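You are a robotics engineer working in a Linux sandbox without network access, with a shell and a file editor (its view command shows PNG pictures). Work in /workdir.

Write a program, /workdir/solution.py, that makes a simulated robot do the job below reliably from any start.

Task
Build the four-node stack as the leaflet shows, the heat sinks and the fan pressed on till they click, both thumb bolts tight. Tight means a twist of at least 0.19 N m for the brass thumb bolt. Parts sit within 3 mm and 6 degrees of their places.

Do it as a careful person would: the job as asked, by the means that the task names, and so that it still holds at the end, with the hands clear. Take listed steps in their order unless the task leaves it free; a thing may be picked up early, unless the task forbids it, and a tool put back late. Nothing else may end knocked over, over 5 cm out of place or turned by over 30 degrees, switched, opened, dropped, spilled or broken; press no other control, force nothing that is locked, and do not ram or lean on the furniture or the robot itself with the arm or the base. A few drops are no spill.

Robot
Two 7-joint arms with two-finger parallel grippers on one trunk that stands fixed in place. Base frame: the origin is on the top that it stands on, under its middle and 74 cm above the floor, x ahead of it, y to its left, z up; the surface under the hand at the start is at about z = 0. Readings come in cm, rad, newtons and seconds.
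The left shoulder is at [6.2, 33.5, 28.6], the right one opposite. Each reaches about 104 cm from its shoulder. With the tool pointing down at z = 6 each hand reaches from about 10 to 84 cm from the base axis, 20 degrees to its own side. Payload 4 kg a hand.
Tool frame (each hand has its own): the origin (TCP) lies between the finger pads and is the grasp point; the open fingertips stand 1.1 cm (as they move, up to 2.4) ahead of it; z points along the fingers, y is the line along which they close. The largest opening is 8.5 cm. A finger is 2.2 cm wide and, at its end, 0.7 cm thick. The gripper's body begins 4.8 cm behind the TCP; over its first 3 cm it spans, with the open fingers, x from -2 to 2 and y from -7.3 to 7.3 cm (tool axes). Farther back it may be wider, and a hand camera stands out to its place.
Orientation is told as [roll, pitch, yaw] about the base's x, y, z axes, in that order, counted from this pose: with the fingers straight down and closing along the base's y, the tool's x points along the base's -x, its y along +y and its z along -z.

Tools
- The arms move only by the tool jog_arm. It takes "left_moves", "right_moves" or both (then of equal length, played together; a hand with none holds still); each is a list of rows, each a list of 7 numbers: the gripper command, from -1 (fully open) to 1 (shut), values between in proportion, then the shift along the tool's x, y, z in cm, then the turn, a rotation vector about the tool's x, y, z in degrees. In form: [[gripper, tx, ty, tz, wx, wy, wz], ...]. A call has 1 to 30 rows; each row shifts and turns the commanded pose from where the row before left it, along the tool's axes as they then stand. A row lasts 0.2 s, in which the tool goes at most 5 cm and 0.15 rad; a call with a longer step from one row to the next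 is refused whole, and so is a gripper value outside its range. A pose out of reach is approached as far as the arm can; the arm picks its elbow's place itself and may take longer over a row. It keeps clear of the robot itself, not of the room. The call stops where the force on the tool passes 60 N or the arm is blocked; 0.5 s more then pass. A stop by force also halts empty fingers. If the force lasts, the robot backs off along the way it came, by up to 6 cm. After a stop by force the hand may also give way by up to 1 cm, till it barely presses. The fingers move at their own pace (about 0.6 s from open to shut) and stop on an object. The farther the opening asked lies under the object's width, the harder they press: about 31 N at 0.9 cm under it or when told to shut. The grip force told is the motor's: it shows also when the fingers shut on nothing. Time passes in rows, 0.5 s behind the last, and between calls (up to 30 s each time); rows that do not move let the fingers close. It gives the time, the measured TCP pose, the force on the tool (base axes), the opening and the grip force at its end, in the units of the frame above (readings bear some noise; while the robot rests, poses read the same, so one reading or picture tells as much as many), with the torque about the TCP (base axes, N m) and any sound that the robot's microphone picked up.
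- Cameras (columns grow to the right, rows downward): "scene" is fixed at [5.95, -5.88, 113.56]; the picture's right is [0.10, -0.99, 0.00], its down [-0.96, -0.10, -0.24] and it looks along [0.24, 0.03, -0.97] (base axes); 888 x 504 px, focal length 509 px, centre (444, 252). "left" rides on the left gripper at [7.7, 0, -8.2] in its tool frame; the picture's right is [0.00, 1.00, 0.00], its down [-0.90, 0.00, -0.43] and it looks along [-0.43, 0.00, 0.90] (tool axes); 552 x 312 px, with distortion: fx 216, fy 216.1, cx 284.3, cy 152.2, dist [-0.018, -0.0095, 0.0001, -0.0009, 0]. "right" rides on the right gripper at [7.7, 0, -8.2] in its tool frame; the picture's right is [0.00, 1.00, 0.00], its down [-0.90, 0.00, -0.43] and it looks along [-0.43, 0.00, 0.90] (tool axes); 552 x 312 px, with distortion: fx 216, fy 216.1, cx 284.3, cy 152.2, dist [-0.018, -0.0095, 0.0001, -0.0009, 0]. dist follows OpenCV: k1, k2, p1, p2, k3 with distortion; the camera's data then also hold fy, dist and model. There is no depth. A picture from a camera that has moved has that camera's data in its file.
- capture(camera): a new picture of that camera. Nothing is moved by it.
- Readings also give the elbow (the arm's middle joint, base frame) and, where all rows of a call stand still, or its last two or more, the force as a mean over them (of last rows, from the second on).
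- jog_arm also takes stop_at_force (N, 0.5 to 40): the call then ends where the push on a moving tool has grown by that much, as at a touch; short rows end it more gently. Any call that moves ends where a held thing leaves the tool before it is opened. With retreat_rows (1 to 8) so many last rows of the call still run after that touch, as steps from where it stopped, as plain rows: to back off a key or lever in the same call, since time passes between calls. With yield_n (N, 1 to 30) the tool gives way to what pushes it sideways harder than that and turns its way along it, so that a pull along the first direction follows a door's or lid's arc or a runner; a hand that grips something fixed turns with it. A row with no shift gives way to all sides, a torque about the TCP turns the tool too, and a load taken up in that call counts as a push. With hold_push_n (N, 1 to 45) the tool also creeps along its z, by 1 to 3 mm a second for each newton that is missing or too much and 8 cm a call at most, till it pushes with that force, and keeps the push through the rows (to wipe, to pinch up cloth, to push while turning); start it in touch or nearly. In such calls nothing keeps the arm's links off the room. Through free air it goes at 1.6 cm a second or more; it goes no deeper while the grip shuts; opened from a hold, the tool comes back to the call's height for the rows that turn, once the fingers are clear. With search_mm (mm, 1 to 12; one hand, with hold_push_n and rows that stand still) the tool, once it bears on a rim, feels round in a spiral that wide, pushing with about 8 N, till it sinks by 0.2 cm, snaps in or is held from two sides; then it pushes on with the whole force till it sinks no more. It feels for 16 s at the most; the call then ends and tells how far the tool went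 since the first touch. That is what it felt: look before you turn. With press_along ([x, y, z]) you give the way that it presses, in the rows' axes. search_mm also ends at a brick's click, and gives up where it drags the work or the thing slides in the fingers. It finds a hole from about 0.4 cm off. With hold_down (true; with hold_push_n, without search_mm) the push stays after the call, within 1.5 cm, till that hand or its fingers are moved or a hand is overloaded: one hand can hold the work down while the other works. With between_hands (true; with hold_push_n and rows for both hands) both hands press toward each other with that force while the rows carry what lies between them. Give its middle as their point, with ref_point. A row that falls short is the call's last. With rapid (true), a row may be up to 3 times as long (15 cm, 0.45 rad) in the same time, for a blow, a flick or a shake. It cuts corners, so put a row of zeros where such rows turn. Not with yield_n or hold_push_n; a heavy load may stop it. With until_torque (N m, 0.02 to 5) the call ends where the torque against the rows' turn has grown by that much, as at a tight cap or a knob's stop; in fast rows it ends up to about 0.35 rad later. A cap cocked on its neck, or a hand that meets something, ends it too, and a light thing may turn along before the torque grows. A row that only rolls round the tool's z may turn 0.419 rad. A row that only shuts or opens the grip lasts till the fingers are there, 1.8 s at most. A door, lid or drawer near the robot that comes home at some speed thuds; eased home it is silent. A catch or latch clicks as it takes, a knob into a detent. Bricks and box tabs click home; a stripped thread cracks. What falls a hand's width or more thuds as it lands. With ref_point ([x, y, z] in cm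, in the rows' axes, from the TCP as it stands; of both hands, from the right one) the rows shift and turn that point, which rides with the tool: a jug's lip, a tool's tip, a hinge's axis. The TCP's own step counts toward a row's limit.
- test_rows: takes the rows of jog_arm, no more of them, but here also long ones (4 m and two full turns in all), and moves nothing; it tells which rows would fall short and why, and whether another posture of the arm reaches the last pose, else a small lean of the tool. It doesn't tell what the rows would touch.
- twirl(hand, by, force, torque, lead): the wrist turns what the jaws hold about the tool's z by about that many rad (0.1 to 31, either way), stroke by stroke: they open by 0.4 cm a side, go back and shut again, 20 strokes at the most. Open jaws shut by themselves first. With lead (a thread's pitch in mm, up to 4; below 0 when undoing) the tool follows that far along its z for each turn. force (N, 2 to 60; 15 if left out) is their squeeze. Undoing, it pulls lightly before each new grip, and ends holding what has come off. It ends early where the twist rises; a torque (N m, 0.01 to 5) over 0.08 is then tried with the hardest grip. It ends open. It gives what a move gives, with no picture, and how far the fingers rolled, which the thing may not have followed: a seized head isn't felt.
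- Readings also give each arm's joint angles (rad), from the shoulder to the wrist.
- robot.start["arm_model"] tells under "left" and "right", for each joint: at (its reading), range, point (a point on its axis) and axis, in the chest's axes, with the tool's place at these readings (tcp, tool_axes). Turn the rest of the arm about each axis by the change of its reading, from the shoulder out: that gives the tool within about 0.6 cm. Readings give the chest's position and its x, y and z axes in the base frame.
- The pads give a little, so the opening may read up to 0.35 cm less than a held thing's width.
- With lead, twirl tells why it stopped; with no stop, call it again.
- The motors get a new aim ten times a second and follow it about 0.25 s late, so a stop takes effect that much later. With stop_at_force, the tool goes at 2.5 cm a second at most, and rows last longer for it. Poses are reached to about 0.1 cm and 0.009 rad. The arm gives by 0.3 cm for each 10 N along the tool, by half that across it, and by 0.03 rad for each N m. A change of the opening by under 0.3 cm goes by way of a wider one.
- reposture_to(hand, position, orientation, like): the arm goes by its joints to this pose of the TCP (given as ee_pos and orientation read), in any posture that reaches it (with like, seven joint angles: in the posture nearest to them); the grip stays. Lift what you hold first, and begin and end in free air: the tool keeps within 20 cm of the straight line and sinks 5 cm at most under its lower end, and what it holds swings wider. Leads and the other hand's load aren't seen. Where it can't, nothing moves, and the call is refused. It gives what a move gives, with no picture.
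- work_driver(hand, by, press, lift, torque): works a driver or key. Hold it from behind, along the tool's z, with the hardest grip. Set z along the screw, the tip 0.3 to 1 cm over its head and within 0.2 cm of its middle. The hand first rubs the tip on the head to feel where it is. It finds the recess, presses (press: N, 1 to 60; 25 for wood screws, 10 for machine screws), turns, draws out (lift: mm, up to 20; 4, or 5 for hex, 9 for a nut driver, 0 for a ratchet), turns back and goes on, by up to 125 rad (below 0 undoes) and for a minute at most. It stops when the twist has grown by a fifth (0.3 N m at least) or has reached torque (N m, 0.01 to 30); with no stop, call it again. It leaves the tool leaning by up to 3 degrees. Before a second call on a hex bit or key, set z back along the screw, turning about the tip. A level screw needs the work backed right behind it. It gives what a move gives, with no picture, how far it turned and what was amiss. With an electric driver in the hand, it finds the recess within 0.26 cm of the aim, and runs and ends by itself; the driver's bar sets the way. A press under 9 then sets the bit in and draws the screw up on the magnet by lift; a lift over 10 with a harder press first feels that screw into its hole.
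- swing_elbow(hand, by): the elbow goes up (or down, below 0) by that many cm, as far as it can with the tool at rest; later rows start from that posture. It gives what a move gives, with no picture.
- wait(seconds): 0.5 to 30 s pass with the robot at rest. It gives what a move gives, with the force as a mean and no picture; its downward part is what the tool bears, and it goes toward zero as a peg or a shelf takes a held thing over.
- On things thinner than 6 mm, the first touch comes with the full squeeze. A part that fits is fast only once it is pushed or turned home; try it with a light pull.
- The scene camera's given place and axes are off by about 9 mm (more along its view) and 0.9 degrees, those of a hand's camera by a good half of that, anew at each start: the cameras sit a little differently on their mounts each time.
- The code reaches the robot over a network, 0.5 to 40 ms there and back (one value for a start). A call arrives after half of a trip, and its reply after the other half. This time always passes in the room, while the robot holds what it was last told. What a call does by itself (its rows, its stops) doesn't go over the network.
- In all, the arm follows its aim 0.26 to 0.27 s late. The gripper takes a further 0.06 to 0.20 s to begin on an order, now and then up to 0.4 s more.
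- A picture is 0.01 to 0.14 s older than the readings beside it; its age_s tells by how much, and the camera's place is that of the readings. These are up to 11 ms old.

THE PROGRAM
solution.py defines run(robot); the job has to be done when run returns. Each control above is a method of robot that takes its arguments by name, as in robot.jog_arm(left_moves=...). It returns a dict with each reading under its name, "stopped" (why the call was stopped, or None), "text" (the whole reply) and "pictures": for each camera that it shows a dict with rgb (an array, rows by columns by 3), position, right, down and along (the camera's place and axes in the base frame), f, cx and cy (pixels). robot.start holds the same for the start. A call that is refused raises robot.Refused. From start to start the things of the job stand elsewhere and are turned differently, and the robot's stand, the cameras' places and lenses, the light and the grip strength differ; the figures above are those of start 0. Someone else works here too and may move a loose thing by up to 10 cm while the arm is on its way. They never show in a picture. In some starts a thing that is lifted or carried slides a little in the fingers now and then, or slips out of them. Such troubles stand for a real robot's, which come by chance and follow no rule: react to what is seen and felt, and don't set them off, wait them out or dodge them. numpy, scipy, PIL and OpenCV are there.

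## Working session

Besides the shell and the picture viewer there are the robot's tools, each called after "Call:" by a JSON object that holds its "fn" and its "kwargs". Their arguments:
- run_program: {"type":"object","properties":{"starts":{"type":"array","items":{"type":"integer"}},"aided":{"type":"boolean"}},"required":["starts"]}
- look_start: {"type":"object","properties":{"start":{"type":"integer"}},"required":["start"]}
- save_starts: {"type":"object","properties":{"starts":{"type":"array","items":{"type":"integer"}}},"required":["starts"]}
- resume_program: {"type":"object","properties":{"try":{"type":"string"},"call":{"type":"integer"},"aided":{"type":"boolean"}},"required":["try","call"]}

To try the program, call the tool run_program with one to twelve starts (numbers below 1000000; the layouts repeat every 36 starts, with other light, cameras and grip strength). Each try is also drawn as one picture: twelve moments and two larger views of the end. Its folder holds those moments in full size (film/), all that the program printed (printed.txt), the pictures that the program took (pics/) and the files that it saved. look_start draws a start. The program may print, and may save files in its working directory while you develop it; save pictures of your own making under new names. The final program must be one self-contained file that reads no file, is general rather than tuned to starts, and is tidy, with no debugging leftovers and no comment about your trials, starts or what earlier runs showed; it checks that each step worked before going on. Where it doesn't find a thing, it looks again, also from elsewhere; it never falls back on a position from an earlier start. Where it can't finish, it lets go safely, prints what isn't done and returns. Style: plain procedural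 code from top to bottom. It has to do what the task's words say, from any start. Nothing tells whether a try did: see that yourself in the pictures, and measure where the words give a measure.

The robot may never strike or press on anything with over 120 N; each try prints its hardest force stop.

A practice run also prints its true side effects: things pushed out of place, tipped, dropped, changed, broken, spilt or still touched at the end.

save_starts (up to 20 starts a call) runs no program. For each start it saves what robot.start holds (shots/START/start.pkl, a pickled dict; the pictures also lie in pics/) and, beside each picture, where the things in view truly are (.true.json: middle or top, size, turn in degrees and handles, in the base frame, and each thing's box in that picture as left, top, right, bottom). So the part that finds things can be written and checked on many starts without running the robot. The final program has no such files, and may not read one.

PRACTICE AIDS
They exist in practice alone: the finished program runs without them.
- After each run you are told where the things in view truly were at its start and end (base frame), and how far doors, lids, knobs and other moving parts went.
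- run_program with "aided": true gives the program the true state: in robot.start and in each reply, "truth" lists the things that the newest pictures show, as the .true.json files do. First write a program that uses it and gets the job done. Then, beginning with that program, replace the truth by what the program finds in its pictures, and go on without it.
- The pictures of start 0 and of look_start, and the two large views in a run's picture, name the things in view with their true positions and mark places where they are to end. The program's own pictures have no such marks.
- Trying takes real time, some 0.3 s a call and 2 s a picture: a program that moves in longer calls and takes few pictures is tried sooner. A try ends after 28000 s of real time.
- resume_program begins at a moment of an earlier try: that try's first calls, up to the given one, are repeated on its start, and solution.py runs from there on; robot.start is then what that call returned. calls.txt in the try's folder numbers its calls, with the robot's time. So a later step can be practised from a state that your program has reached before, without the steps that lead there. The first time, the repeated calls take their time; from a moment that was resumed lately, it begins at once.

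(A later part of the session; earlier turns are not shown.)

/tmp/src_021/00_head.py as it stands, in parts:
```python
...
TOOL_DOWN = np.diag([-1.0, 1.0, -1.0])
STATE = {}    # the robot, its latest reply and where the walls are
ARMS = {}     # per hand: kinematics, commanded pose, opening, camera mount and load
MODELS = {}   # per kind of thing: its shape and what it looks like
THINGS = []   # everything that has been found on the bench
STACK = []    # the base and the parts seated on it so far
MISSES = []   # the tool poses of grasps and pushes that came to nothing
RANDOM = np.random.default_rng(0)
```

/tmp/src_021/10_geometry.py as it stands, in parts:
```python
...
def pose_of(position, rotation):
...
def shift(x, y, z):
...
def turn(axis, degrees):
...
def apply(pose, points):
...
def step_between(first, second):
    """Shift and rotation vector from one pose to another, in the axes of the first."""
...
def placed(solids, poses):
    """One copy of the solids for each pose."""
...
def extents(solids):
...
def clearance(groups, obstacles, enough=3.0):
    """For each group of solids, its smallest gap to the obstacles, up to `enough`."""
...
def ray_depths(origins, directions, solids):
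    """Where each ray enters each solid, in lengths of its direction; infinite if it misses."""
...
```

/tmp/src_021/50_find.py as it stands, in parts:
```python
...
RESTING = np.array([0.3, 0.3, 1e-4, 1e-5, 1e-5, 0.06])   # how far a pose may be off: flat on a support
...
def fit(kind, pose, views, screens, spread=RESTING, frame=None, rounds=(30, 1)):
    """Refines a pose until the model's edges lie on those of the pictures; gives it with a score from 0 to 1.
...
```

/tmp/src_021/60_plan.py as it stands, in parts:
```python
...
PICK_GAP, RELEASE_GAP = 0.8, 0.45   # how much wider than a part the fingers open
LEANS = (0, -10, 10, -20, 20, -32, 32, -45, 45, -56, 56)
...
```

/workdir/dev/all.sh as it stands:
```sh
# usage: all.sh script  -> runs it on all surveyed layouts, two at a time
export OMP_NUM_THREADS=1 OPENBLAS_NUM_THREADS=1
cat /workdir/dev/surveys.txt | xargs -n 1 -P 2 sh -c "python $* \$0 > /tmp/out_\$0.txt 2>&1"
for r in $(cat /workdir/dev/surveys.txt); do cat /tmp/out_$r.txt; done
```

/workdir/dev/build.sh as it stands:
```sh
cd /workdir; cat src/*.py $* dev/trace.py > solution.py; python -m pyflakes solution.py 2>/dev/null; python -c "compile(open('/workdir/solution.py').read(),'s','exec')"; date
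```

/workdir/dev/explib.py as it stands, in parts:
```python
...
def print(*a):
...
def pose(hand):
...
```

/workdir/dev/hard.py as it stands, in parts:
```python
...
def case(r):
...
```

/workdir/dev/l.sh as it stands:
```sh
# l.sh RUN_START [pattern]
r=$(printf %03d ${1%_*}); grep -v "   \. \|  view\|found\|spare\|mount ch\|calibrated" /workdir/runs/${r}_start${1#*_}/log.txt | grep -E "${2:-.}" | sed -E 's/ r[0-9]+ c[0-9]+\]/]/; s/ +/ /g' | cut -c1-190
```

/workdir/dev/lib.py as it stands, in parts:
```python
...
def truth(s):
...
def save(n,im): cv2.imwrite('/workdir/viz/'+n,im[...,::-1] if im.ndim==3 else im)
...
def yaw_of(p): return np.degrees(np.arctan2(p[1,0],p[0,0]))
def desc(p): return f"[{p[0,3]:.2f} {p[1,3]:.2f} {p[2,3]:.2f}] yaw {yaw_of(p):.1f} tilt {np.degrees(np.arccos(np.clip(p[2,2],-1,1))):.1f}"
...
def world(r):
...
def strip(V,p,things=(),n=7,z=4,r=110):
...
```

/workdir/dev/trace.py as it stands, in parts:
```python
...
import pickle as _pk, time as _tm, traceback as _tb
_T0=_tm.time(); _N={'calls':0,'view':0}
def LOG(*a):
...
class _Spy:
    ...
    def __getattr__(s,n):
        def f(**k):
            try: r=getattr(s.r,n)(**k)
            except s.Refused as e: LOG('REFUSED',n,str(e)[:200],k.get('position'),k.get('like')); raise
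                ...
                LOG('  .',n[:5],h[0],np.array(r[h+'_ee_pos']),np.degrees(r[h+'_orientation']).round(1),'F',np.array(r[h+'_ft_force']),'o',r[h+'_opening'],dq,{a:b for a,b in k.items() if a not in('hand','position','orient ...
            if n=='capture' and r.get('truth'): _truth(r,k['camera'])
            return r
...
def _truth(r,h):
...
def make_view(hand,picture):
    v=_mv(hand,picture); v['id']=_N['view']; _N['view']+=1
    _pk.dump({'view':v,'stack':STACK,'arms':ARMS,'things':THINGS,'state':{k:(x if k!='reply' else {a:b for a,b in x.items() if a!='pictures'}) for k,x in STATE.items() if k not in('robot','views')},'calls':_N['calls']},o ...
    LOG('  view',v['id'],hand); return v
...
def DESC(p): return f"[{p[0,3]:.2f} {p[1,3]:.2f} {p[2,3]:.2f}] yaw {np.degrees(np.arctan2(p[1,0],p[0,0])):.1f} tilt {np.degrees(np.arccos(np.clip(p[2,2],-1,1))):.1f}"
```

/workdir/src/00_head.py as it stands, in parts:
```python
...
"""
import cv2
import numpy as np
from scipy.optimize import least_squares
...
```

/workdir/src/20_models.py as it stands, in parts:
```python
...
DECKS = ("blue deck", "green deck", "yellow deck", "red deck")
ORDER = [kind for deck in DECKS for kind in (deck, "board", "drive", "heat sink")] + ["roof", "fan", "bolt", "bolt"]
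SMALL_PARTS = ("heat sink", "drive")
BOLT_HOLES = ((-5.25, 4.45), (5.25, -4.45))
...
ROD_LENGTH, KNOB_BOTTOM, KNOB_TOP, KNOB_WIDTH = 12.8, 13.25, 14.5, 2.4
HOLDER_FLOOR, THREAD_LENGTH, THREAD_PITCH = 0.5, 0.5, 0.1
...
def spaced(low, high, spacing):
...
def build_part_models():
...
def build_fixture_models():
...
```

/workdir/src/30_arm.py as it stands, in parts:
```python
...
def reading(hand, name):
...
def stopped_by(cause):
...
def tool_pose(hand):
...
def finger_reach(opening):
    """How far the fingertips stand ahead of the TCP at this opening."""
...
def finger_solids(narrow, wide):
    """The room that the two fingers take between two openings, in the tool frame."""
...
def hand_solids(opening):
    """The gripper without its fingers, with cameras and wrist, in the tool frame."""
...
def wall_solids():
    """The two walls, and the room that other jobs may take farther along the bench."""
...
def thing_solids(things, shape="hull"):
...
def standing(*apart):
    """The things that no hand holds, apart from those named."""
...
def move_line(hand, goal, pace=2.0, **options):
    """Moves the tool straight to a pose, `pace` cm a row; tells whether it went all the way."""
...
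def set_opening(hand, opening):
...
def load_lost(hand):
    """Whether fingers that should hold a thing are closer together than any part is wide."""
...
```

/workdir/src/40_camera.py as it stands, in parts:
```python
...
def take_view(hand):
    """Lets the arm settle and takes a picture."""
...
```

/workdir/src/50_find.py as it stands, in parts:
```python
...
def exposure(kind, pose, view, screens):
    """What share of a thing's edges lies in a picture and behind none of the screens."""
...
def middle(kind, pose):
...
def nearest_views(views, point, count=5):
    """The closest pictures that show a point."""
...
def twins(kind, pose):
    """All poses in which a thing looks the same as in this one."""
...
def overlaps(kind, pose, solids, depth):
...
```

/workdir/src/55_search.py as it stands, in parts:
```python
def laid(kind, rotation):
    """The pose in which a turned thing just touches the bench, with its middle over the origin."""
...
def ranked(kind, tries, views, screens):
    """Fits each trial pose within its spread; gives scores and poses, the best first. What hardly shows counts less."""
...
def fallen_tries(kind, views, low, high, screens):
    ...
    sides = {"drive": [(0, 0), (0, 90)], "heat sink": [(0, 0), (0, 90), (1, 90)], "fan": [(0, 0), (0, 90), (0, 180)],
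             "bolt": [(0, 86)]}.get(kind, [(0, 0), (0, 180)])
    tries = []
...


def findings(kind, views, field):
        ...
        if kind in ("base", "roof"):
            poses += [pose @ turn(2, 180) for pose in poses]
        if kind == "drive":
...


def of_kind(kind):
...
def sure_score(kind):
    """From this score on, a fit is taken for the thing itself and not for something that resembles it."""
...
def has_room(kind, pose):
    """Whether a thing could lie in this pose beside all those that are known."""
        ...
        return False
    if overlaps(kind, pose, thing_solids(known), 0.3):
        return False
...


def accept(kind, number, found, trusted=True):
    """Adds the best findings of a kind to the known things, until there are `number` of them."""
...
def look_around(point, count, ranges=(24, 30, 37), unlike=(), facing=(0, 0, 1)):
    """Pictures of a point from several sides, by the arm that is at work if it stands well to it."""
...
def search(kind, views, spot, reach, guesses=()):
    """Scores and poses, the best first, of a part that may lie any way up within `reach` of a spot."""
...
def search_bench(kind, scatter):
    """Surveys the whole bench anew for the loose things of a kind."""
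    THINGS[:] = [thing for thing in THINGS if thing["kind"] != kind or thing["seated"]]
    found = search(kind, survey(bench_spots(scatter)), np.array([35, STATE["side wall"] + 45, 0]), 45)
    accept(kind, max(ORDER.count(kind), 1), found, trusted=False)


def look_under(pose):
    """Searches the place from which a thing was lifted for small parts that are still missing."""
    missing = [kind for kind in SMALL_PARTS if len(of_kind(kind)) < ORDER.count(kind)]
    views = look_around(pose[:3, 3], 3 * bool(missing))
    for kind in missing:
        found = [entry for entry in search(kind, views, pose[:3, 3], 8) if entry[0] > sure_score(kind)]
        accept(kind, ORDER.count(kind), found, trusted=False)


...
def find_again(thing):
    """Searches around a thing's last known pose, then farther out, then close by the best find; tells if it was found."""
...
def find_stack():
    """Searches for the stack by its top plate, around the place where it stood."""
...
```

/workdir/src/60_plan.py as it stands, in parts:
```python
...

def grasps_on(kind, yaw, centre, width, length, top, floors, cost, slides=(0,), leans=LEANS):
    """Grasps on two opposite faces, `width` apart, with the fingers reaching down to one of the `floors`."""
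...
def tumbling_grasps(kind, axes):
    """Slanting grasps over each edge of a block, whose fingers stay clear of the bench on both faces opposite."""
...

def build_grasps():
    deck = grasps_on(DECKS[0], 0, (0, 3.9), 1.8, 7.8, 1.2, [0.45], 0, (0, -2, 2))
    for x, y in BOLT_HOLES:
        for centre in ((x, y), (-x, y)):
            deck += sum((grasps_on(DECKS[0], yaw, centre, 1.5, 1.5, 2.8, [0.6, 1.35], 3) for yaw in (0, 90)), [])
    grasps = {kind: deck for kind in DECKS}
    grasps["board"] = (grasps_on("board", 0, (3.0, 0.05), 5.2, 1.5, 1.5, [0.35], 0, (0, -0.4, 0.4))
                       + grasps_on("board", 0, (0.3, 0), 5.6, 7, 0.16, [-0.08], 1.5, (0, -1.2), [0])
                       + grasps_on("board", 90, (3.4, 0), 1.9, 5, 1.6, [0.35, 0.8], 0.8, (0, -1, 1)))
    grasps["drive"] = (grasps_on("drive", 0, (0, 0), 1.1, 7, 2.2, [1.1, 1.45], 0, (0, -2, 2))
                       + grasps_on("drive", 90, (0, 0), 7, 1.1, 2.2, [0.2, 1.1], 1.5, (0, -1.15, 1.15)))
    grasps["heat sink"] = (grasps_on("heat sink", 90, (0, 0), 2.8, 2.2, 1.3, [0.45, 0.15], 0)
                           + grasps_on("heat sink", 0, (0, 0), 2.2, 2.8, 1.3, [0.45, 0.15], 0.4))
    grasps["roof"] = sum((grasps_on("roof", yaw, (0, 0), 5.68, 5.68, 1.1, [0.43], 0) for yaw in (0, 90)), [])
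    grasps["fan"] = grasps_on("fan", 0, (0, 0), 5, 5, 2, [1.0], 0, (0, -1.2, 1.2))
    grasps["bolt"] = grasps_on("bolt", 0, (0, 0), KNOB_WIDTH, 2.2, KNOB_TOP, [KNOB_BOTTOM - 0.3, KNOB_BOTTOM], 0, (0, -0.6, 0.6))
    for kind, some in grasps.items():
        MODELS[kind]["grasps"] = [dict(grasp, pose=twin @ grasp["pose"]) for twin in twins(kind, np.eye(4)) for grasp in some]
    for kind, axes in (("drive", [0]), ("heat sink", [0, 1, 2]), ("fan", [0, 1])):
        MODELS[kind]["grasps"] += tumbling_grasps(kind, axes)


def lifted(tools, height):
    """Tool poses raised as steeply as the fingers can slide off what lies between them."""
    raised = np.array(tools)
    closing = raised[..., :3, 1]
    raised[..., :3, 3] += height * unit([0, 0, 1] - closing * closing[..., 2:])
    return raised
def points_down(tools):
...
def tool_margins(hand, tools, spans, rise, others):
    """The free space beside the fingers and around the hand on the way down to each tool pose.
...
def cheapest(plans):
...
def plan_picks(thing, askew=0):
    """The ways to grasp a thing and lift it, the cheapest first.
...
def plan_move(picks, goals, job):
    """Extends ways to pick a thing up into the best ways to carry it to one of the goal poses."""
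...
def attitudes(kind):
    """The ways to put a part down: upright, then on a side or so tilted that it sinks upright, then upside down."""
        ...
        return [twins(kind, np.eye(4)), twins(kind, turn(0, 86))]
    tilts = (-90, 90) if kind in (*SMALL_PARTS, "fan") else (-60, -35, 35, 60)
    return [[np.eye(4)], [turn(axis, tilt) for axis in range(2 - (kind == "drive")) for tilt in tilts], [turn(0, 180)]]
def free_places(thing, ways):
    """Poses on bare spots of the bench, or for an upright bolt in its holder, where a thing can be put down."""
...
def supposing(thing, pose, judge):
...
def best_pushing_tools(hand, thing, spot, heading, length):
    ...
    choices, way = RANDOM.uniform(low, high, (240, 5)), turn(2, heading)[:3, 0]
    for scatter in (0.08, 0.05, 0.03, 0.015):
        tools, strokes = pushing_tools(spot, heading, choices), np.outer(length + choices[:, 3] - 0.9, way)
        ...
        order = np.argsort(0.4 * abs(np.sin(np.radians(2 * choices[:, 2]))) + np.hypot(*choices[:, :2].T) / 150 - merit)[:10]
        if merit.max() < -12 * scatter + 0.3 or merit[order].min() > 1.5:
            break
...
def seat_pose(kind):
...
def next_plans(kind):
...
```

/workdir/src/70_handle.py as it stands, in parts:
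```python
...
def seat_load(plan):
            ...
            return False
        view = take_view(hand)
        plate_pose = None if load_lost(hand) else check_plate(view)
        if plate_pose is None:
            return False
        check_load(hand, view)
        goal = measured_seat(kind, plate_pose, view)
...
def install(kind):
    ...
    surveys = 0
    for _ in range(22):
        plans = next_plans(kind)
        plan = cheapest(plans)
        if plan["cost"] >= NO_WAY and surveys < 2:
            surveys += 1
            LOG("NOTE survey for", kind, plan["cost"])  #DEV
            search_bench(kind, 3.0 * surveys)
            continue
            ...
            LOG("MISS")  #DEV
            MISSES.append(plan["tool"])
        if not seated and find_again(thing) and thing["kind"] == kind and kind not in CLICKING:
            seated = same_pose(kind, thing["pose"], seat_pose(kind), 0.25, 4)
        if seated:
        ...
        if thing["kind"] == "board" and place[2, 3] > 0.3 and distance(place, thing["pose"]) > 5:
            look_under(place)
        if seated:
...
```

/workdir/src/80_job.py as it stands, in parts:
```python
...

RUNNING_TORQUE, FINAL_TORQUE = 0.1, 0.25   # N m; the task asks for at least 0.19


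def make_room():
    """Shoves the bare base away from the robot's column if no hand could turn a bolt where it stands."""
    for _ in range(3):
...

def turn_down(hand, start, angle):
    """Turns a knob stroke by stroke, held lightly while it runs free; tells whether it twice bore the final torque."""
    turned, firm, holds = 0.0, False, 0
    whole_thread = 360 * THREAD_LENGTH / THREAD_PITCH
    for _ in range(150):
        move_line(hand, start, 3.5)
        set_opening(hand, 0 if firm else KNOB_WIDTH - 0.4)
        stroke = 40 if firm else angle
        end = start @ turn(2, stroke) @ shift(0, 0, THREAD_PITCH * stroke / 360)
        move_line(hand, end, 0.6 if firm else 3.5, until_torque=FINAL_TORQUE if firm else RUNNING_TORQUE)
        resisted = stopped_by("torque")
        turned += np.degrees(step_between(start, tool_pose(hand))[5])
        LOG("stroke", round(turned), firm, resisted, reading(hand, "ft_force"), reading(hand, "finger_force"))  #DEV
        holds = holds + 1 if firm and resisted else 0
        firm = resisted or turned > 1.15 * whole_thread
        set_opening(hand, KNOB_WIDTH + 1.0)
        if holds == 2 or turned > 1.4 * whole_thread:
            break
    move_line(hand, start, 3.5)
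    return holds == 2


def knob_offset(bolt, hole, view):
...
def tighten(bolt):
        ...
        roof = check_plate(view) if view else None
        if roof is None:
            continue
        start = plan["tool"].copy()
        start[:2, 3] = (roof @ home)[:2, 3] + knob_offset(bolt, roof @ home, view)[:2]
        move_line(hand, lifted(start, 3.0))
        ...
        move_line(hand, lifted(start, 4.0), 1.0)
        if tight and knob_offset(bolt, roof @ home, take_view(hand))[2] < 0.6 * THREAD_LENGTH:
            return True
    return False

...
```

```bash
cd /workdir; cat > /tmp/a.py <<'E'
import sys;sys.argv=sys.argv[:1]
exec(open('/workdir/dev/hard.py').read())
t=case('19_21');c=middle(t['kind'],t['pose']);print(c,STATE['side wall'],[(u['kind'],desc(u['pose'])) for u in THINGS if np.linalg.norm(u['pose'][:2,3]-c[:2])<20])
hull=thing_solids([t])
room = np.vstack([thing_solids(standing(t), "solids"), wall_solids()])
for h in range(0,360,10):
    way=turn(2,h)[:3,0];spot=hull[0,:3]+ray_depths(hull[0,:3],way[None],hull)[0,0]*way-[0,0,extents(hull)[0,2]-.15]
    sp=clearance(placed(MODELS[t['kind']]["hull"], [shift(*way * run + [0, 0, 0.1]) @ t['pose'] for run in np.arange(0,12.1,1.5)]), room, 0.5)
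    T,S=best_pushing_tools('right',t,spot,h,3)
    if len(T) or sp[2]>0: print(h,sp,len(T),tool_margins('right',T[:1],(0,0),5,standing()),[round(supposing(t,shift(*way*l)@t['pose'],pick_cost)) for l in (3,6,9,12)])
V=world('19_21');save('a.png',strip(V,c,[],4,2,150))
E
python /tmp/a.py
```

```text
[ 39.21 -62.56   0.65] -64.25 [('bolt', '[40.06 -48.11 0.65] yaw 0.0 tilt 0.9'), ('bolt', '[41.11 -53.22 0.56] yaw 0.0 tilt 0.1'), ('holder', '[40.60 -50.66 0.00] yaw -78.4 tilt 0.0'), ('heat sink', '[39.21 -62.56 0.00] yaw 150.5 tilt 0.0')]
0 [0.04 0.04 0.04 0.04 0.04 0.04 0.04 0.04 0.04] 1 (array([0.4]), array([0.83])) [30, 30, 5, 4]
10 [0.04 0.31 0.5  0.5  0.5  0.5  0.5  0.5  0.5 ] 0 (array([], dtype=float64), array([], dtype=float64)) [30, 30, 2, 1]
20 [0.04 0.5  0.5  0.5  0.5  0.5  0.5  0.5  0.5 ] 0 (array([], dtype=float64), array([], dtype=float64)) [30, 5, 2, 1]
30 [0.04 0.5  0.5  0.5  0.5  0.5  0.5  0.5  0.5 ] 0 (array([], dtype=float64), array([], dtype=float64)) [30, 5, 2, 1]
40 [0.04 0.5  0.5  0.5  0.5  0.5  0.5  0.5  0.5 ] 0 (array([], dtype=float64), array([], dtype=float64)) [30, 4, 3, 1]
50 [0.04 0.5  0.5  0.5  0.5  0.47 0.5  0.5  0.5 ] 0 (array([], dtype=float64), array([], dtype=float64)) [30, 30, 4, 2]
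60 [ 0.04  0.5   0.5   0.5   0.5  -0.48 -0.98 -0.36  0.5 ] 0 (array([], dtype=float64), array([], dtype=float64)) [30, 30, 30, 4]
70 [ 0.04  0.5   0.5   0.5   0.02 -1.26 -1.4  -1.4  -1.04] 0 (array([], dtype=float64), array([], dtype=float64)) [30, 30, 30, 30]
80 [ 0.04  0.5   0.5   0.5  -0.29 -1.4  -1.4  -1.4  -1.4 ] 0 (array([], dtype=float64), array([], dtype=float64)) [30, 30, 30, 30]
90 [ 0.04  0.5   0.5   0.5   0.14 -1.16 -1.4  -1.4  -1.4 ] 0 (array([], dtype=float64), array([], dtype=float64)) [30, 30, 30, 30]
100 [ 0.04  0.5   0.5   0.5   0.5  -0.03 -0.08 -0.12 -0.16] 0 (array([], dtype=float64), array([], dtype=float64)) [30, 30, 6, 30]
110 [ 0.04  0.5   0.5   0.5   0.5   0.5   0.5   0.5  -0.44] 0 (array([], dtype=float64), array([], dtype=float64)) [30, 3, 3, 3]
120 [ 0.04  0.5   0.5   0.5   0.5   0.5   0.5   0.5  -0.25] 0 (array([], dtype=float64), array([], dtype=float64)) [30, 2, 2, 3]
130 [0.04 0.5  0.5  0.5  0.5  0.5  0.5  0.5  0.5 ] 0 (array([], dtype=float64), array([], dtype=float64)) [30, 2, 1, 1]
140 [0.04 0.5  0.5  0.5  0.5  0.5  0.5  0.5  0.5 ] 0 (array([], dtype=float64), array([], dtype=float64)) [6, 3, 2, 0]
150 [0.04 0.5  0.5  0.5  0.5  0.5  0.5  0.5  0.5 ] 0 (array([], dtype=float64), array([], dtype=float64)) [30, 4, 2, 1]
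160 [0.04 0.5  0.5  0.5  0.5  0.5  0.5  0.5  0.5 ] 0 (array([], dtype=float64), array([], dtype=float64)) [30, 4, 2, 1]
170 [0.04 0.31 0.5  0.5  0.5  0.5  0.5  0.5  0.5 ] 0 (array([], dtype=float64), array([], dtype=float64)) [30, 6, 3, 2]
180 [0.04 0.04 0.04 0.04 0.04 0.04 0.04 0.04 0.04] 0 (array([], dtype=float64), array([], dtype=float64)) [30, 7, 4, 6]
190 [ 0.04 -0.22 -0.48 -0.74 -1.   -1.26 -1.52 -1.78 -2.04] 1 (array([0.4]), array([0.56])) [30, 30, 30, 30]
```

View /workdir/viz/a.png

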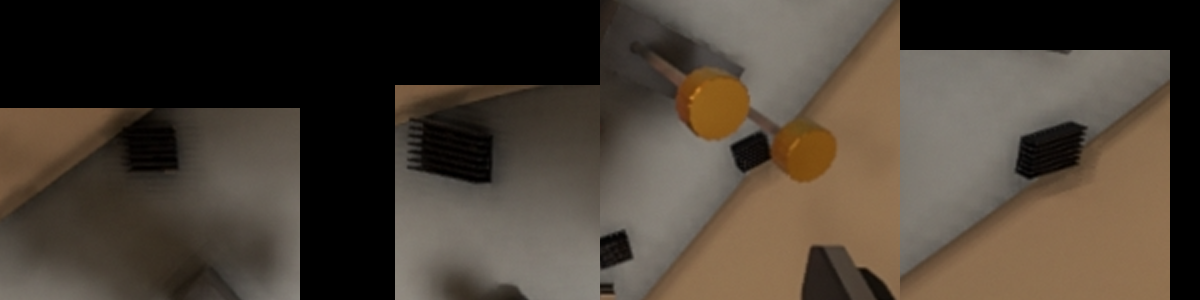

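```bash
cd /workdir; cat > /tmp/e.py <<'E'
import sys; sys.path.insert(0,'dev'); from sub import *
sub('60_','for scatter in (0.08, 0.05, 0.03, 0.015):','for scatter in 0.1 * 0.7 ** np.arange(7):')
sub('60_','merit.max() < -12 * scatter + 0.3','merit.max() < 0.3 - 20 * scatter')
sub('55_','''    if overlaps(kind, pose, thing_solids(known), 0.3):''','''    if overlaps(kind, pose, thing_solids(known), 0.3) or (kind in ORDER and pose[1, 3] > STATE["side wall"] + 92):''')
put('55_','look_under','''def look_under(pose):
    """Searches the place from which a thing was lifted for small parts that are still missing."""
    missing = [kind for kind in SMALL_PARTS if sum(thing["sure"] for thing in of_kind(kind)) < ORDER.count(kind)]
    views = look_around(pose[:3, 3], 3 * bool(missing))
    for kind in missing:
        found = [entry for entry in search(kind, views, pose[:3, 3], 8) if entry[0] > 0.85 * sure_score(kind)]
        accept(kind, len(of_kind(kind)) + 2, found, trusted=False)
''')
sub('55_','''    """Surveys the whole bench anew for the loose things of a kind."""''','''    """Surveys the whole bench anew for the loose things of a kind, and keeps one more find than there should be."""''')
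sub('55_','max(ORDER.count(kind), 1), found','ORDER.count(kind) + 1, found')
sub('70_','''    for _ in range(22):''','''    for attempt in range(24):''')
sub('70_','''        if plan["cost"] >= NO_WAY and surveys < 2:''','''        if (plan["cost"] >= NO_WAY and surveys < 3) or attempt % 10 == 9:''')
sub('70_','search_bench(kind, 3.0 * surveys)','search_bench(kind, 2.0 * surveys)')
sub('70_','''            MISSES.append(plan["tool"])
        if not seated''','''            MISSES.append(plan["tool"])
            thing["sure"] = False
        if not seated''')
sub('80_','''RUNNING_TORQUE, FINAL_TORQUE = 0.1, 0.25   # N m; the task asks for at least 0.19''','''RUNNING_TORQUE = 0.1
FINAL_TORQUES = (0.27, 0.25, 0.235, 0.22)   # N m, less each time the knob slips; the task asks for at least 0.19''')
put('80_','turn_down','''def turn_down(hand, start, angle):
    """Turns a knob stroke by stroke, held lightly while it runs free; tells whether it twice bore a final torque."""
    turned, firm, holds, slips = 0.0, False, 0, 0
    whole_thread = 360 * THREAD_LENGTH / THREAD_PITCH
    for _ in range(150):
        move_line(hand, start, 3.5)
        set_opening(hand, 0 if firm else KNOB_WIDTH - 0.4)
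        stroke, pace, torque = (40, 0.6, FINAL_TORQUES[min(slips, 3)]) if firm else (angle, 3.5, RUNNING_TORQUE)
        move_line(hand, start @ turn(2, stroke) @ shift(0, 0, THREAD_PITCH * stroke / 360), pace, until_torque=torque)
        resisted = stopped_by("torque")
        turned += np.degrees(step_between(start, tool_pose(hand))[5])
        LOG("stroke", round(turned), firm, resisted, reading(hand, "ft_force"), reading(hand, "ft_torque")[2], reading(hand, "finger_force"))  #DEV
        start = shift(*np.clip(0.004 * reading(hand, "ft_force"), -0.03, 0.03) * [1, 1, 0]) @ start
        holds = holds + 1 if firm and resisted else 0
        slips = slips if resisted else (slips + 1) * firm
        firm = resisted or turned > 1.15 * whole_thread
        set_opening(hand, KNOB_WIDTH + 1.0)
        if holds == 2 or turned > 1.4 * whole_thread:
            break
    move_line(hand, start, 3.5)
    return holds == 2
''')
sub('80_','''        if roof is None:
            continue
''','''        if roof is None:
            find_stack()
            continue
''')
sub('80_','''        if tight and knob_offset(bolt, roof @ home, take_view(hand))[2] < 0.6 * THREAD_LENGTH:
            return True
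''','''        view = take_view(hand)
        roof = check_plate(view)
        if tight and roof is not None and knob_offset(bolt, roof @ home, view)[2] < 0.6 * THREAD_LENGTH:
            return True
''')
sub('80_','''    make_room()
''','''    for thing in standing(*STACK):
        if thing["kind"] in ORDER and not thing["sure"]:
            find_again(thing)
    make_room()
''')
s=open('dev/trace.py').read()
s=s.replace("            try: r=getattr(s.r,n)(**k)","            if STATE['reply']['time_s']>_CAP: raise SystemError('time cap')\n            try: r=getattr(s.r,n)(**k)").replace("_T0=_tm.time();","_CAP=globals().get('_CAP',3200); _T0=_tm.time();")
s=s.replace("if n=='capture' and r.get('truth'): _truth(r,k['camera'])","if n=='capture' and r.get('truth'): _N['truth']=r['truth']; _truth(r,k['camera'])").replace("'calls':_N['calls']}","'calls':_N['calls'],'truth':_N.get('truth')}")
open('dev/trace.py','w').write(s)
E
python /tmp/e.py; cat > dev/drop.py <<'E'

# dev only: lets go of loads on purpose to exercise the recovery
_CAP=4200
_rp=reposture; _DR=np.random.default_rng(); _dropped=set()
def reposture(hand,start,end):
    l=ARMS[hand]['load']
    if l and id(l) not in _dropped and not load_lost(hand) and _DR.random()<{'bolt':.45,'fan':.5,'roof':.35,'drive':.2}.get(l['kind'],.12):
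        _dropped.add(id(l)); _rp(hand,start,start+(end-start)*_DR.uniform(.15,.9))
        LOG('NOTE DROP',l['kind'],DESC(tool_pose(hand)@l['in hand']))
        set_opening(hand,l['width']+1); set_opening(hand,0); return False
    return _rp(hand,start,end)
E
sh dev/l.sh 21_38 "knob|support roof" | tail -12; time sh dev/all.sh dev/stock.py > /tmp/stock_b.txt; sed -E 's/ \[[^]]*\]//g; s/lea.*boa/boa/' /tmp/stock_b.txt
```

```text
[925 1745s] support roof 0.2 [ 0.02 -0.01 0. 0. 0. 0.1 ]
[943 1782s] support roof 0.38 [ 0.16 0.53 0. -0. -0. -0.17]
[960 1818s] support roof 0.35 [ 0.35 0.37 0. -0. 0. 0.32]
[971 1845s] support roof 0.28 [ 0.5 -0.25 0. 0. -0. 0.21]
[971 1845s] knob (array([-0.16, -0.05, -0.58]), np.float64(0.11)) (array([ 0.08, -0.41, 6.53]), np.float64(0.32))
[1037 2020s] knob (array([0.28, 0.11, 0.86]), np.float64(0.06)) (array([0.24, 0.11, 4.51]), np.float64(0.25))
[1041 2024s] support roof 0.31 [-0.85 0.41 0. 0. -0. -2.37]
[1041 2024s] knob (array([-0.04, -0.14, -0.28]), np.float64(0.39)) (array([-0.29, 0.27, 3.11]), np.float64(0.19))
[1059 2053s] knob (array([ 0.08, -0.09, -0.11]), np.float64(0.38)) (array([-0.13, 0.28, 3.36]), np.float64(0.19))
[1064 2063s] support roof 0.29 [-0.53 0.48 0. -0. 0. -0.24]
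[1064 2063s] knob (array([ 0.33, 0.28, -1.25]), np.float64(0.11)) (array([-0.28, 0.41, 6.1 ]), np.float64(0.28))
[1134 2236s] knob (array([-0.31, -0.35, 0.26]), np.float64(0.27)) (array([ 0.16, -0.13, 3.8 ]), np.float64(0.16))
9_0 27 -44.25 74.75   boa:34,28,24,22 bol:36,34 hol:52 hea:48,36,34,33 dri:31,29,26,26,(13)
10_1 27 -44.5 74.75   boa:31,25,21,18 bol:34,32 hol:49 hea:37,33,28,25 dri:24,23,21,17,(9)
9_2 22 -89.5 69.5   boa:29,26,23,23 bol:38,37 hol:56 hea:38,33,31 dri:29,28,26,20
   BAD heat sink yaw -146.0 tilt 0: d 15.75 dyaw 1.8 dtilt 0.0 sc 0.38
10_3 25 -44.5 74.5   boa:29,27,26,24 bol:34,34 hol:49 hea:40,38,33,31 dri:22,21,20,16
10_4 26 -44.25 74.75   boa:29,28,21,19 bol:30,30 hol:46 hea:35,33,30,28 dri:27,24,22,21
10_5 26 -44.5 74.75   boa:34,30,29,24 bol:34,33 hol:49 hea:44,40,34,33 dri:27,25,21,19
10_6 25 -49.5 74.75   boa:31,30,26,26 bol:32,28 hol:51 hea:36,36,33,31 dri:29,25,23,16,(15)
10_7 25 -44.5 74.75   boa:25,24,17,13 bol:34,32 hol:48 hea:40,37,36,28 dri:29,26,21,20
10_8 30 -44.5 74.5   boa:34,32,31,25 bol:40,37 hol:62 hea:43,37,32 dri:31,29,24,22,(10)
   BAD heat sink yaw -173.0 tilt 0: d 34.27 dyaw 29.5 dtilt 0.0 sc 0.37
10_9 29 -64.5 74.75   boa:25,21,21,20 bol:30,29 hol:40 hea:31,29,25,24 dri:27,22,22,18
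10_10 27 -74.5 74.75   boa:24,22,22,20 bol:34,33 hol:46 hea:40,38,30,30 dri:27,25,24,22,(11)
10_11 26 -44.5 74.5   boa:29,28,24,21 bol:36,30 hol:52 hea:42,42,39,33 dri:30,29,24,23,(9)
10_12 25 -59.5 69.75   boa:29,26,25,25,(8) bol:43,37 hol:48 hea:39,37,36 dri:33,22,16,13
10_13 25 -54.5 74.75   boa:25,22,22,21 bol:32,29 hol:41 hea:33,33,32,28 dri:23,20,18,18
9_19 25 -89.5 69.75   boa:32,26,22,19 bol:31,31 hol:55 hea:41,40,39,39 dri:29,22,22,21,(12)
19_14 27 -74.5 74.75   boa:30,24,21,20 bol:37,35 hol:47 hea:34,34,34,27 dri:31,28,26,22
19_15 25 -84.5 74.75   boa:32,26,25,21 bol:39,31 hol:47 hea:42,38,38,11 dri:33,29,25,14
   BAD roof yaw -92.0 tilt 0: d 1.11 dyaw 89.9 dtilt 0.0 sc 0.12
19_16 24 -54.5 74.5   boa:29,28,25,23 bol:35,33 hol:52 hea:48,38,37,31 dri:35,28,24,19
19_17 26 -64.5 74.75   boa:31,27,24,18 bol:37,35 hol:50 hea:40,33,33,32 dri:26,25,22,21
19_18 25 -64.5 74.75   boa:27,20,20,19 bol:35,34 hol:50 hea:43,43,40,35 dri:32,29,29,23,(15)
19_20 32 -44.5 74.75   boa:29,28,25,23 bol:38,34 hol:49 hea:39,39,38,36 dri:37,31,26,22
19_21 29 -64.25 69.5   boa:33,27,25,24 bol:36,34 hol:43 hea:40,35,35,34 dri:27,26,25,24,(9)
19_22 26 -64.5 74.75   boa:28,26,25,24 bol:40,36 hol:54 hea:46,40,39,36 dri:28,25,25,25,(11)
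19_23 26 -44.5 74.75   boa:29,27,26,26 bol:36,34 hol:49 hea:42,38,37,33 dri:31,25,24,16
19_24 25 -59.5 74.5   boa:29,27,25,23 bol:39,31 hol:45 hea:43,42,41,41 dri:29,25,21,16
19_25 26 -59.5 74.75   boa:29,29,25,24 bol:35,33 hol:51 hea:40,36,12,8 dri:26,26,15,15
   BAD heat sink yaw -75.0 tilt 0: d 23.38 dyaw 23.2 dtilt 0.0 sc 0.40
20_26 27 -49.5 74.75   boa:26,22,22,18 bol:29,27 hol:44 hea:36,33,30,25 dri:28,23,22,16
20_27 25 -59.5 74.75   boa:30,29,27,27 bol:37,37 hol:53 hea:46,45,39,39 dri:33,26,24,13
20_28 26 -59.5 74.5   boa:29,28,27,22 bol:39,37 hol:50 hea:44,42,37,35 dri:34,29,29,22
20_29 28 -49.5 74.75   boa:25,23,21,21 bol:33,32 hol:50 hea:38,31,15,12 dri:36,28,23,18
20_30 30 -44.5 75.0   boa:32,30,29,16 bol:36,33 hol:48 hea:42,41,38,36 dri:30,29,25,25
20_31 28 -44.25 74.75   boa:31,31,30,27 bol:34,33 hol:55 hea:44,42,41,39 dri:31,30,24,18
20_32 27 -44.5 74.75   boa:36,23,22,21 bol:37,37 hol:53 hea:46,45,44,43 dri:29,26,26,24
20_33 26 -84.5 74.5   boa:27,27,25,25 bol:34,26 hol:52 hea:42,40,39,32 dri:32,32,29,27,(8)
20_34 27 -64.5 74.5   boa:28,24,23,21 bol:42,38 hol:47 hea:44,42,41,37 dri:28,26,25,20
20_35 26 -64.5 74.75   boa:26,26,26,25 bol:37,33 hol:51 hea:44,37,31 dri:28,23,18,17
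   BAD heat sink yaw 109.0 tilt 0: d 27.90 dyaw 52.1 dtilt 0.0 sc 0.37
real	8m5.767s
user	15m51.860s
sys	0m9.965s
```

```bash
cd /workdir; grep BAD /tmp/stock_b.txt; cat > /tmp/e.py <<'E'
import sys; sys.path.insert(0,'dev'); from sub import *
sub('55_','poses += [pose @ turn(2, 180) for pose in poses]','poses += [pose @ turn(2, yaw) for pose in poses for yaw in (90, 180, 270)]')
E
python /tmp/e.py; cat > /tmp/a.py <<'E'
exec(open('/workdir/dev/lib.py').read())
build_part_models();build_fixture_models();rows=[]
for r,yaw in (('10_8',-173),('19_25',-75),('20_35',109)):
    V=world(r);t=[t for t in truth(int(r.split('_')[1])) if 'sink' in t['name'] and t['yaw']==yaw][0];c=t['centre']
    S=thing_solids(standing(),'solids');p=shift(c[0],c[1],0)@turn(2,yaw);W=nearest_views(V,np.array(c),6)
    print(ranked('heat sink',[(p,RESTING)],V,S)[0][0],fit('heat sink',p,W,S)[1],[round(exposure('heat sink',p,v,S),2) for v in W],has_room('heat sink',p))
    rows.append(strip(V,c,[],6,2,90))
save('a.png',np.vstack(rows))
E
python /tmp/a.py
```

```text
   BAD heat sink [41.0, -79.0, 0.7] yaw -146.0 tilt 0: d 15.75 dyaw 1.8 dtilt 0.0 sc 0.38
   BAD heat sink [16.2, -23.2, 0.7] yaw -173.0 tilt 0: d 34.27 dyaw 29.5 dtilt 0.0 sc 0.37
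   BAD roof [44.7, -39.5, 0.6] yaw -92.0 tilt 0: d 1.11 dyaw 89.9 dtilt 0.0 sc 0.12
   BAD heat sink [15.6, -39.9, 0.7] yaw -75.0 tilt 0: d 23.38 dyaw 23.2 dtilt 0.0 sc 0.40
   BAD heat sink [19.5, -38.8, 0.7] yaw 109.0 tilt 0: d 27.90 dyaw 52.1 dtilt 0.0 sc 0.37
0.3676581223410662 0.366125769368835 [np.float64(0.58), np.float64(0.25), np.float64(0.15), np.float64(0.52), np.float64(0.72), np.float64(0.58)] True
0.33848852015298364 0.4889840123938144 [np.float64(0.47), np.float64(0.35), np.float64(0.2), np.float64(0.37)] True
0.26751023257387724 0.34754781871659585 [np.float64(0.4), np.float64(0.28), np.float64(0.62), np.float64(0.27), np.float64(0.17), np.float64(0.27)] True
```

View /workdir/viz/a.png

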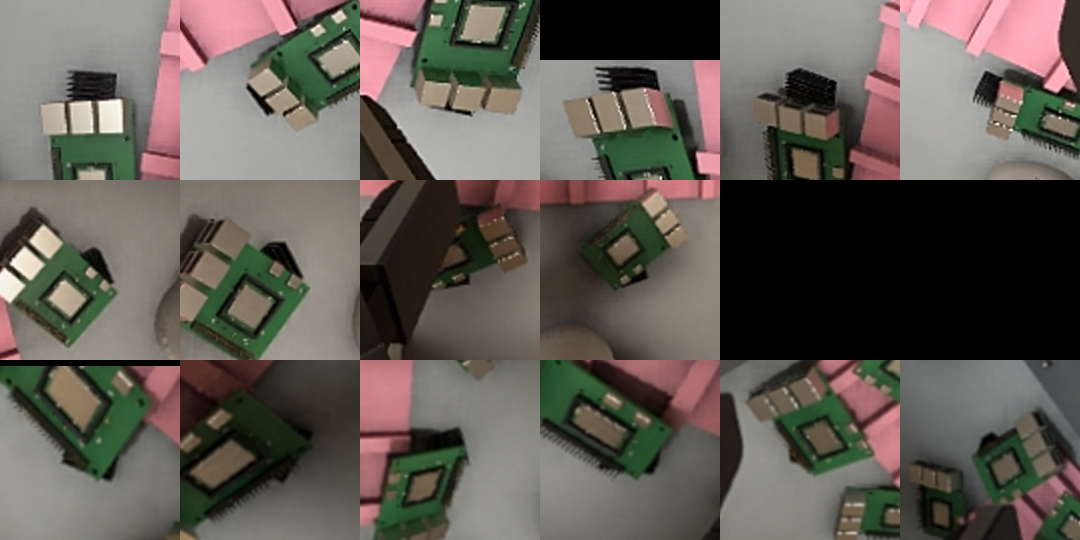

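```bash
cd /workdir; cat > dev/tumble.py <<'E'
exec(open('/workdir/dev/lib.py').read())
build_part_models();build_fixture_models();build_grasps()
CAS={'heat sink':[(0,90),(1,90),(0,180)],'drive':[(0,90),(0,180)],'bolt':[(0,86)],'fan':[(0,90),(0,180)],'board':[(0,180)],'roof':[(0,180)],'red deck':[(0,180),(0,90)]}
for r in sys.argv[1:]:
    world(r);STACK[:]=of_kind('base');STACK[0]['seated']=True
    for n,kind in enumerate(ORDER):
        C=[t for t in THINGS if t['kind']==kind and not t['seated']]
        if not C: C=[{'kind':kind,'seated':False,'pose':shift(0,0,0)}];THINGS.append(C[0])
        th=C[0]
        for a in CAS.get(kind,[])*(n>11 and n!=18):
          for rep in range(2):
            P=free_places(th,[turn(*a)]);th['pose']=P[RANDOM.integers(len(P))];o=[];t0=time.time()
            for i in range(5):
                p=cheapest(next_plans(kind))
                if p['cost']>=30: o.append('FAIL');break
                th['pose']=p['goal'];tl=np.degrees(np.arccos(np.clip(p['goal'][2,2],-1,1)));o.append(f"{p['job']}{p['cost']:.0f}/t{tl:.0f}")
                if 10<tl<70: th['pose']=shift(*p['goal'][:2,3],0)@turn(2,yaw_of(p['goal']))
                if p['job']=='seat':break
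            print(r,kind,a,*o,f'{time.time()-t0:.0f}s')
        th['pose']=seat_pose(kind);th['seated']=True;STACK.append(th)
E
export OMP_NUM_THREADS=1 OPENBLAS_NUM_THREADS=1; python dev/tumble.py 10_1; sh dev/build.sh
```

```text
10_1 red deck (0, 180) FAIL 24s
10_1 red deck (0, 180) FAIL 26s
10_1 red deck (0, 90) seat6/t0 2s
10_1 red deck (0, 90) seat6/t0 2s
10_1 board (0, 180) FAIL 21s
10_1 board (0, 180) FAIL 20s
10_1 drive (0, 90) detour9/t0 seat1/t0 1s
10_1 drive (0, 90) detour7/t0 seat1/t0 2s
10_1 drive (0, 180) detour15/t90 detour8/t0 seat1/t0 2s
10_1 drive (0, 180) detour16/t90 detour7/t0 seat1/t0 3s
10_1 heat sink (0, 90) detour9/t0 seat1/t0 1s
10_1 heat sink (0, 90) detour7/t0 seat1/t0 1s
10_1 heat sink (1, 90) detour8/t0 seat1/t0 1s
10_1 heat sink (1, 90) seat6/t0 1s
10_1 heat sink (0, 180) detour14/t90 seat5/t0 3s
10_1 heat sink (0, 180) detour15/t90 detour7/t0 seat1/t0 2s
10_1 roof (0, 180) FAIL 23s
10_1 roof (0, 180) FAIL 17s
10_1 fan (0, 90) seat4/t0 0s
10_1 fan (0, 90) seat4/t0 0s
10_1 fan (0, 180) detour13/t90 seat4/t0 1s
10_1 fan (0, 180) detour14/t90 seat4/t0 2s
10_1 bolt (0, 86) push6/t86 seat3/t0 40s
10_1 bolt (0, 86) push7/t86 seat5/t0 215s
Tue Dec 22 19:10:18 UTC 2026
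```

```bash
cd /workdir; ls runs | tail -3; wc -l src/*.py | tail -1; cat > /tmp/a.py <<'E'
exec(open('/workdir/dev/lib.py').read())
build_part_models();build_fixture_models();build_grasps()
world('10_1');STACK[:]=of_kind('base');STACK[0]['seated']=True
THINGS[:]=[t for t in THINGS if t['kind'] not in ORDER[:-2]]
th=of_kind('bolt')[0];th['pose']=shift(35,10,0)@laid('bolt',turn(0,86));print(desc(th['pose']),middle('bolt',th['pose']),len(MODELS['bolt']['grasps']))
G=[g for g in MODELS['bolt']['grasps'] if points_down(th['pose']@g['pose']) and abs((th['pose']@g['pose'])[2,1])<.1]
for g in G[:40]:
    T=th['pose']@g['pose'];F=placed(finger_solids(2.4,3.2),T)[0]
    print(np.degrees(np.arccos(-g['pose'][2,2])).round(),g['pose'][:3,3],round(g['cost'],2),(F[:,2]-extents(F)[:,2]).min().round(2),tool_margins('left',T[None],(2.4,3.2),5,standing(th)))
P=plan_picks(th);print(len(P),[round(p['cost'],1) for p in P[:5]])
print([round(p['cost'],1) for p in plan_move(P,free_places(th,attitudes('bolt')[0]),'detour')])
E
export OMP_NUM_THREADS=1 OPENBLAS_NUM_THREADS=1; python /tmp/a.py
```

```text
021_start41
021_start46
021_start48
  2209 total
[35.00 23.84 0.30] yaw 0.0 tilt 86.0 [35.   10.    1.27] 1584
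20.0 [ 0.    0.44 15.58] 0.2 -0.15 (array([-1.46]), array([-4.05]))
20.0 [ 0.    0.44 15.58] 0.2 -0.15 (array([-1.46]), array([-1.5]))
32.0 [ 0.    0.69 15.56] 0.23 -0.23 (array([-1.19]), array([-2.22]))
32.0 [ 0.    0.69 15.56] 0.23 -0.23 (array([-1.19]), array([-0.03]))
45.0 [ 0.    0.91 15.42] 0.24 -0.24 (array([-0.92]), array([-0.12]))
45.0 [ 0.    0.91 15.42] 0.24 -0.24 (array([-0.92]), array([0.74]))
56.0 [ 0.    1.07 15.2 ] 0.23 -0.19 (array([-0.7]), array([1.34]))
56.0 [ 0.    1.07 15.2 ] 0.23 -0.19 (array([-0.7]), array([1.34]))
20.0 [-0.   -0.16 15.58] 0.45 -0.75 (array([-2.03]), array([-4.65]))
20.0 [-0.   -0.16 15.58] 0.45 -0.75 (array([-2.03]), array([-2.05]))
32.0 [ 0.    0.09 15.56] 0.47 -0.83 (array([-1.69]), array([-2.22]))
32.0 [ 0.    0.09 15.56] 0.47 -0.83 (array([-1.69]), array([-0.63]))
45.0 [ 0.    0.31 15.42] 0.46 -0.84 (array([-1.34]), array([-0.44]))
45.0 [ 0.    0.31 15.42] 0.46 -0.84 (array([-1.34]), array([0.14]))
56.0 [ 0.    0.47 15.2 ] 0.44 -0.79 (array([-1.03]), array([0.75]))
56.0 [ 0.    0.47 15.2 ] 0.44 -0.79 (array([-1.03]), array([0.75]))
20.0 [ 0.    1.04 15.58] 0.43 0.45 (array([0.1]), array([-3.46]))
20.0 [ 0.    1.04 15.58] 0.43 0.45 (array([0.1]), array([-0.9]))
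32.0 [ 0.    1.29 15.56] 0.45 0.37 (array([0.32]), array([-2.12]))
32.0 [ 0.    1.29 15.56] 0.45 0.37 (array([0.32]), array([0.57]))
45.0 [ 0.    1.51 15.42] 0.46 0.36 (array([0.4]), array([0.36]))
45.0 [ 0.    1.51 15.42] 0.46 0.36 (array([0.4]), array([1.34]))
56.0 [ 0.    1.67 15.2 ] 0.47 0.41 (array([0.4]), array([1.94]))
56.0 [ 0.    1.67 15.2 ] 0.47 0.41 (array([0.4]), array([1.94]))
20.0 [ 0.    0.44 15.88] 0.87 -0.13 (array([-0.57]), array([-4.03]))
20.0 [ 0.    0.44 15.88] 0.87 -0.13 (array([-0.57]), array([-1.47]))
32.0 [ 0.    0.69 15.86] 0.92 -0.21 (array([-1.34]), array([-2.22]))
32.0 [ 0.    0.69 15.86] 0.92 -0.21 (array([-1.34]), array([-0.01]))
45.0 [ 0.    0.91 15.72] 0.94 -0.22 (array([-1.13]), array([-0.21]))
45.0 [ 0.    0.91 15.72] 0.94 -0.22 (array([-1.13]), array([0.76]))
56.0 [ 0.    1.07 15.5 ] 0.93 -0.17 (array([-0.95]), array([1.37]))
56.0 [ 0.    1.07 15.5 ] 0.93 -0.17 (array([-0.95]), array([1.37]))
20.0 [-0.   -0.16 15.88] 1.13 -0.73 (array([-2.13]), array([-4.63]))
20.0 [-0.   -0.16 15.88] 1.13 -0.73 (array([-2.13]), array([-2.07]))
32.0 [ 0.    0.09 15.86] 1.18 -0.81 (array([-1.85]), array([-2.22]))
32.0 [ 0.    0.09 15.86] 1.18 -0.81 (array([-1.85]), array([-0.61]))
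45.0 [ 0.    0.31 15.72] 1.19 -0.82 (array([-1.55]), array([-0.44]))
45.0 [ 0.    0.31 15.72] 1.19 -0.82 (array([-1.55]), array([0.16]))
56.0 [ 0.    0.47 15.5 ] 1.16 -0.77 (array([-1.28]), array([0.77]))
56.0 [ 0.    0.47 15.5 ] 1.16 -0.77 (array([-1.28]), array([0.77]))
36 [np.float64(1.0), np.float64(1.0), np.float64(1.0), np.float64(1.0), np.float64(1.0)]
[np.float64(3.0), np.float64(3.0), np.float64(3.0), np.float64(3.0), np.float64(3.0), np.float64(3.0), np.float64(3.0), np.float64(3.0), np.float64(3.0), np.float64(3.0)]
```

```bash
cd /workdir; cat > /tmp/e.py <<'E'
import sys; sys.path.insert(0,'dev'); from sub import *
put('60_','grasps_on','''def grasps_on(kind, frame, width, length, top, floors, cost, slides=(0,), leans=LEANS):
    """Grasps on two faces that lie `width` apart along a frame's y, with the fingers down to one of the `floors`."""
    pad = np.array([[x, 0, finger_reach(width) - z] for x in spaced(-1.1, 1.1, 0.2) for z in spaced(0, 2.4, 0.06)])
    parts = np.vstack([finger_solids(width + 0.1, width + PICK_GAP), hand_solids(width + PICK_GAP)])
    grasps = []
    for (rank, floor), slide, lean, flip in product(enumerate(floors), slides, leans, (0, 180)):
        dip = 1.1 * np.sin(np.radians(lean))
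        tool = shift(slide - dip, 0, floor + abs(dip)) @ turn(1, lean) @ pose_of([0, 0, finger_reach(width)], TOOL_DOWN)
        touching, pose = apply(tool, pad), frame @ tool @ turn(2, flip)
        share = np.mean((abs(touching[:, 0]) < length / 2) & (touching[:, 2] < top))
        if share > 0.06 and clearance(placed(parts, pose), MODELS[kind]["solids"])[0] > 0:
            grasps.append({"pose": pose, "width": width, "cost": cost + 0.6 * rank + 0.3 * abs(slide) + 0.1 / share})
    return grasps
''')
put('60_','build_grasps','''def build_grasps():
    straight, crosswise, from_below = np.eye(4), turn(2, 90), turn(0, 180)
    deck = grasps_on(DECKS[0], shift(0, 3.9, 0), 1.8, 7.8, 1.2, [0.45], 0, (0, -2, 2))
    for (x, y), side, way in product(BOLT_HOLES, (-1, 1), (straight, crosswise)):
        deck += grasps_on(DECKS[0], shift(side * x, y, 0) @ way, 1.5, 1.5, 2.8, [0.6, 1.35], 3)
    grasps = {kind: deck for kind in DECKS}
    grasps["board"] = (grasps_on("board", shift(3.0, 0.05, 0), 5.2, 1.5, 1.5, [0.35], 0, (0, -0.4, 0.4))
                       + grasps_on("board", shift(0.3, 0, 0), 5.6, 7, 0.16, [-0.08], 1.5, (0, -1.2), [0])
                       + grasps_on("board", shift(3.4, 0, 0) @ crosswise, 1.9, 5, 1.6, [0.35, 0.8], 0.8, (0, -1, 1))
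                       + grasps_on("board", shift(2.6, 0, 0) @ from_below, 5.6, 3, 0, [-0.9], 1.5))
    grasps["drive"] = (grasps_on("drive", straight, 1.1, 7, 2.2, [1.1, 1.45], 0, (0, -2, 2))
                       + grasps_on("drive", crosswise, 7, 1.1, 2.2, [0.2, 1.1], 1.5, (0, -1.15, 1.15)))
    grasps["heat sink"] = (grasps_on("heat sink", crosswise, 2.8, 2.2, 1.3, [0.45, 0.15], 0)
                           + grasps_on("heat sink", straight, 2.2, 2.8, 1.3, [0.45, 0.15], 0.4))
    grasps["roof"] = sum((grasps_on("roof", way, 5.68, 5.68, 1.1, [0.43], 0) for way in (straight, crosswise)), [])
    for y in (-3.65, 3.65):
        grasps["roof"] += grasps_on("roof", shift(0, y, 0) @ from_below, 3.1, 4, 0, [-0.8], 1.5, (0, -0.5, 0.5))
    grasps["fan"] = grasps_on("fan", straight, 5, 5, 2, [1.0], 0, (0, -1.2, 1.2))
    grasps["bolt"] = grasps_on("bolt", straight, KNOB_WIDTH, 2.2, KNOB_TOP, [KNOB_BOTTOM - 0.3], 0, (0, -0.45, 0.45),
                               (*LEANS, -70, 70, -86, 86))
    for kind, some in grasps.items():
        MODELS[kind]["grasps"] = [dict(grasp, pose=twin @ grasp["pose"]) for twin in twins(kind, straight) for grasp in some]
    for kind, axes in (("drive", [0]), ("heat sink", [0, 1, 2]), ("fan", [0, 1])):
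        MODELS[kind]["grasps"] += tumbling_grasps(kind, axes)
    for side in (-90, 90):
        MODELS["drive"]["grasps"] += grasps_on("drive", shift(0, 0, 1.1) @ turn(0, side), 2.2, 7, 0.55, [-0.4], 1, (0, -2, 2))
''')
sub('00_','import cv2\n','from itertools import product\n\nimport cv2\n')
sub('60_','else (-60, -35, 35, 60)','else (-62, -35, 35, 62)')
sub('55_','''"bolt": [(0, 86)]}''','''"bolt": [(0, 86)], "board": [(0, 0), (1, 191)]}''')
E
python /tmp/e.py; sed -i "s/^CAS=.*/CAS={'bolt':[(0,86),(0,86)],'board':[(1,191)],'roof':[(0,180)]}/" dev/tumble.py; export OMP_NUM_THREADS=1 OPENBLAS_NUM_THREADS=1; python - <<'E'
exec(open('/workdir/dev/lib.py').read())
build_part_models()
for a in (169,191):
    p=laid('board',turn(1,a));S=placed(MODELS['board']['solids'],p)[0];print(a,apply(p,[[4.35,0,1.66],[2.45,0,1.66],[-4.25,0,.16],[-2.8,0,.58]])[:,2])
E
timeout 500 python dev/tumble.py 10_1
```

```text
169 [0.   0.36 3.11 2.42]
191 [1.64 1.28 1.47 1.34]
10_1 board (1, 191) detour14/t62 seat0/t0 2s
10_1 board (1, 191) detour14/t62 seat1/t0 1s
10_1 roof (0, 180) detour17/t62 seat0/t0 1s
10_1 roof (0, 180) detour16/t62 seat1/t0 1s
10_1 bolt (0, 86) seat4/t0 0s
10_1 bolt (0, 86) seat3/t0 0s
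10_1 bolt (0, 86) seat3/t0 0s
10_1 bolt (0, 86) seat5/t0 1s
```

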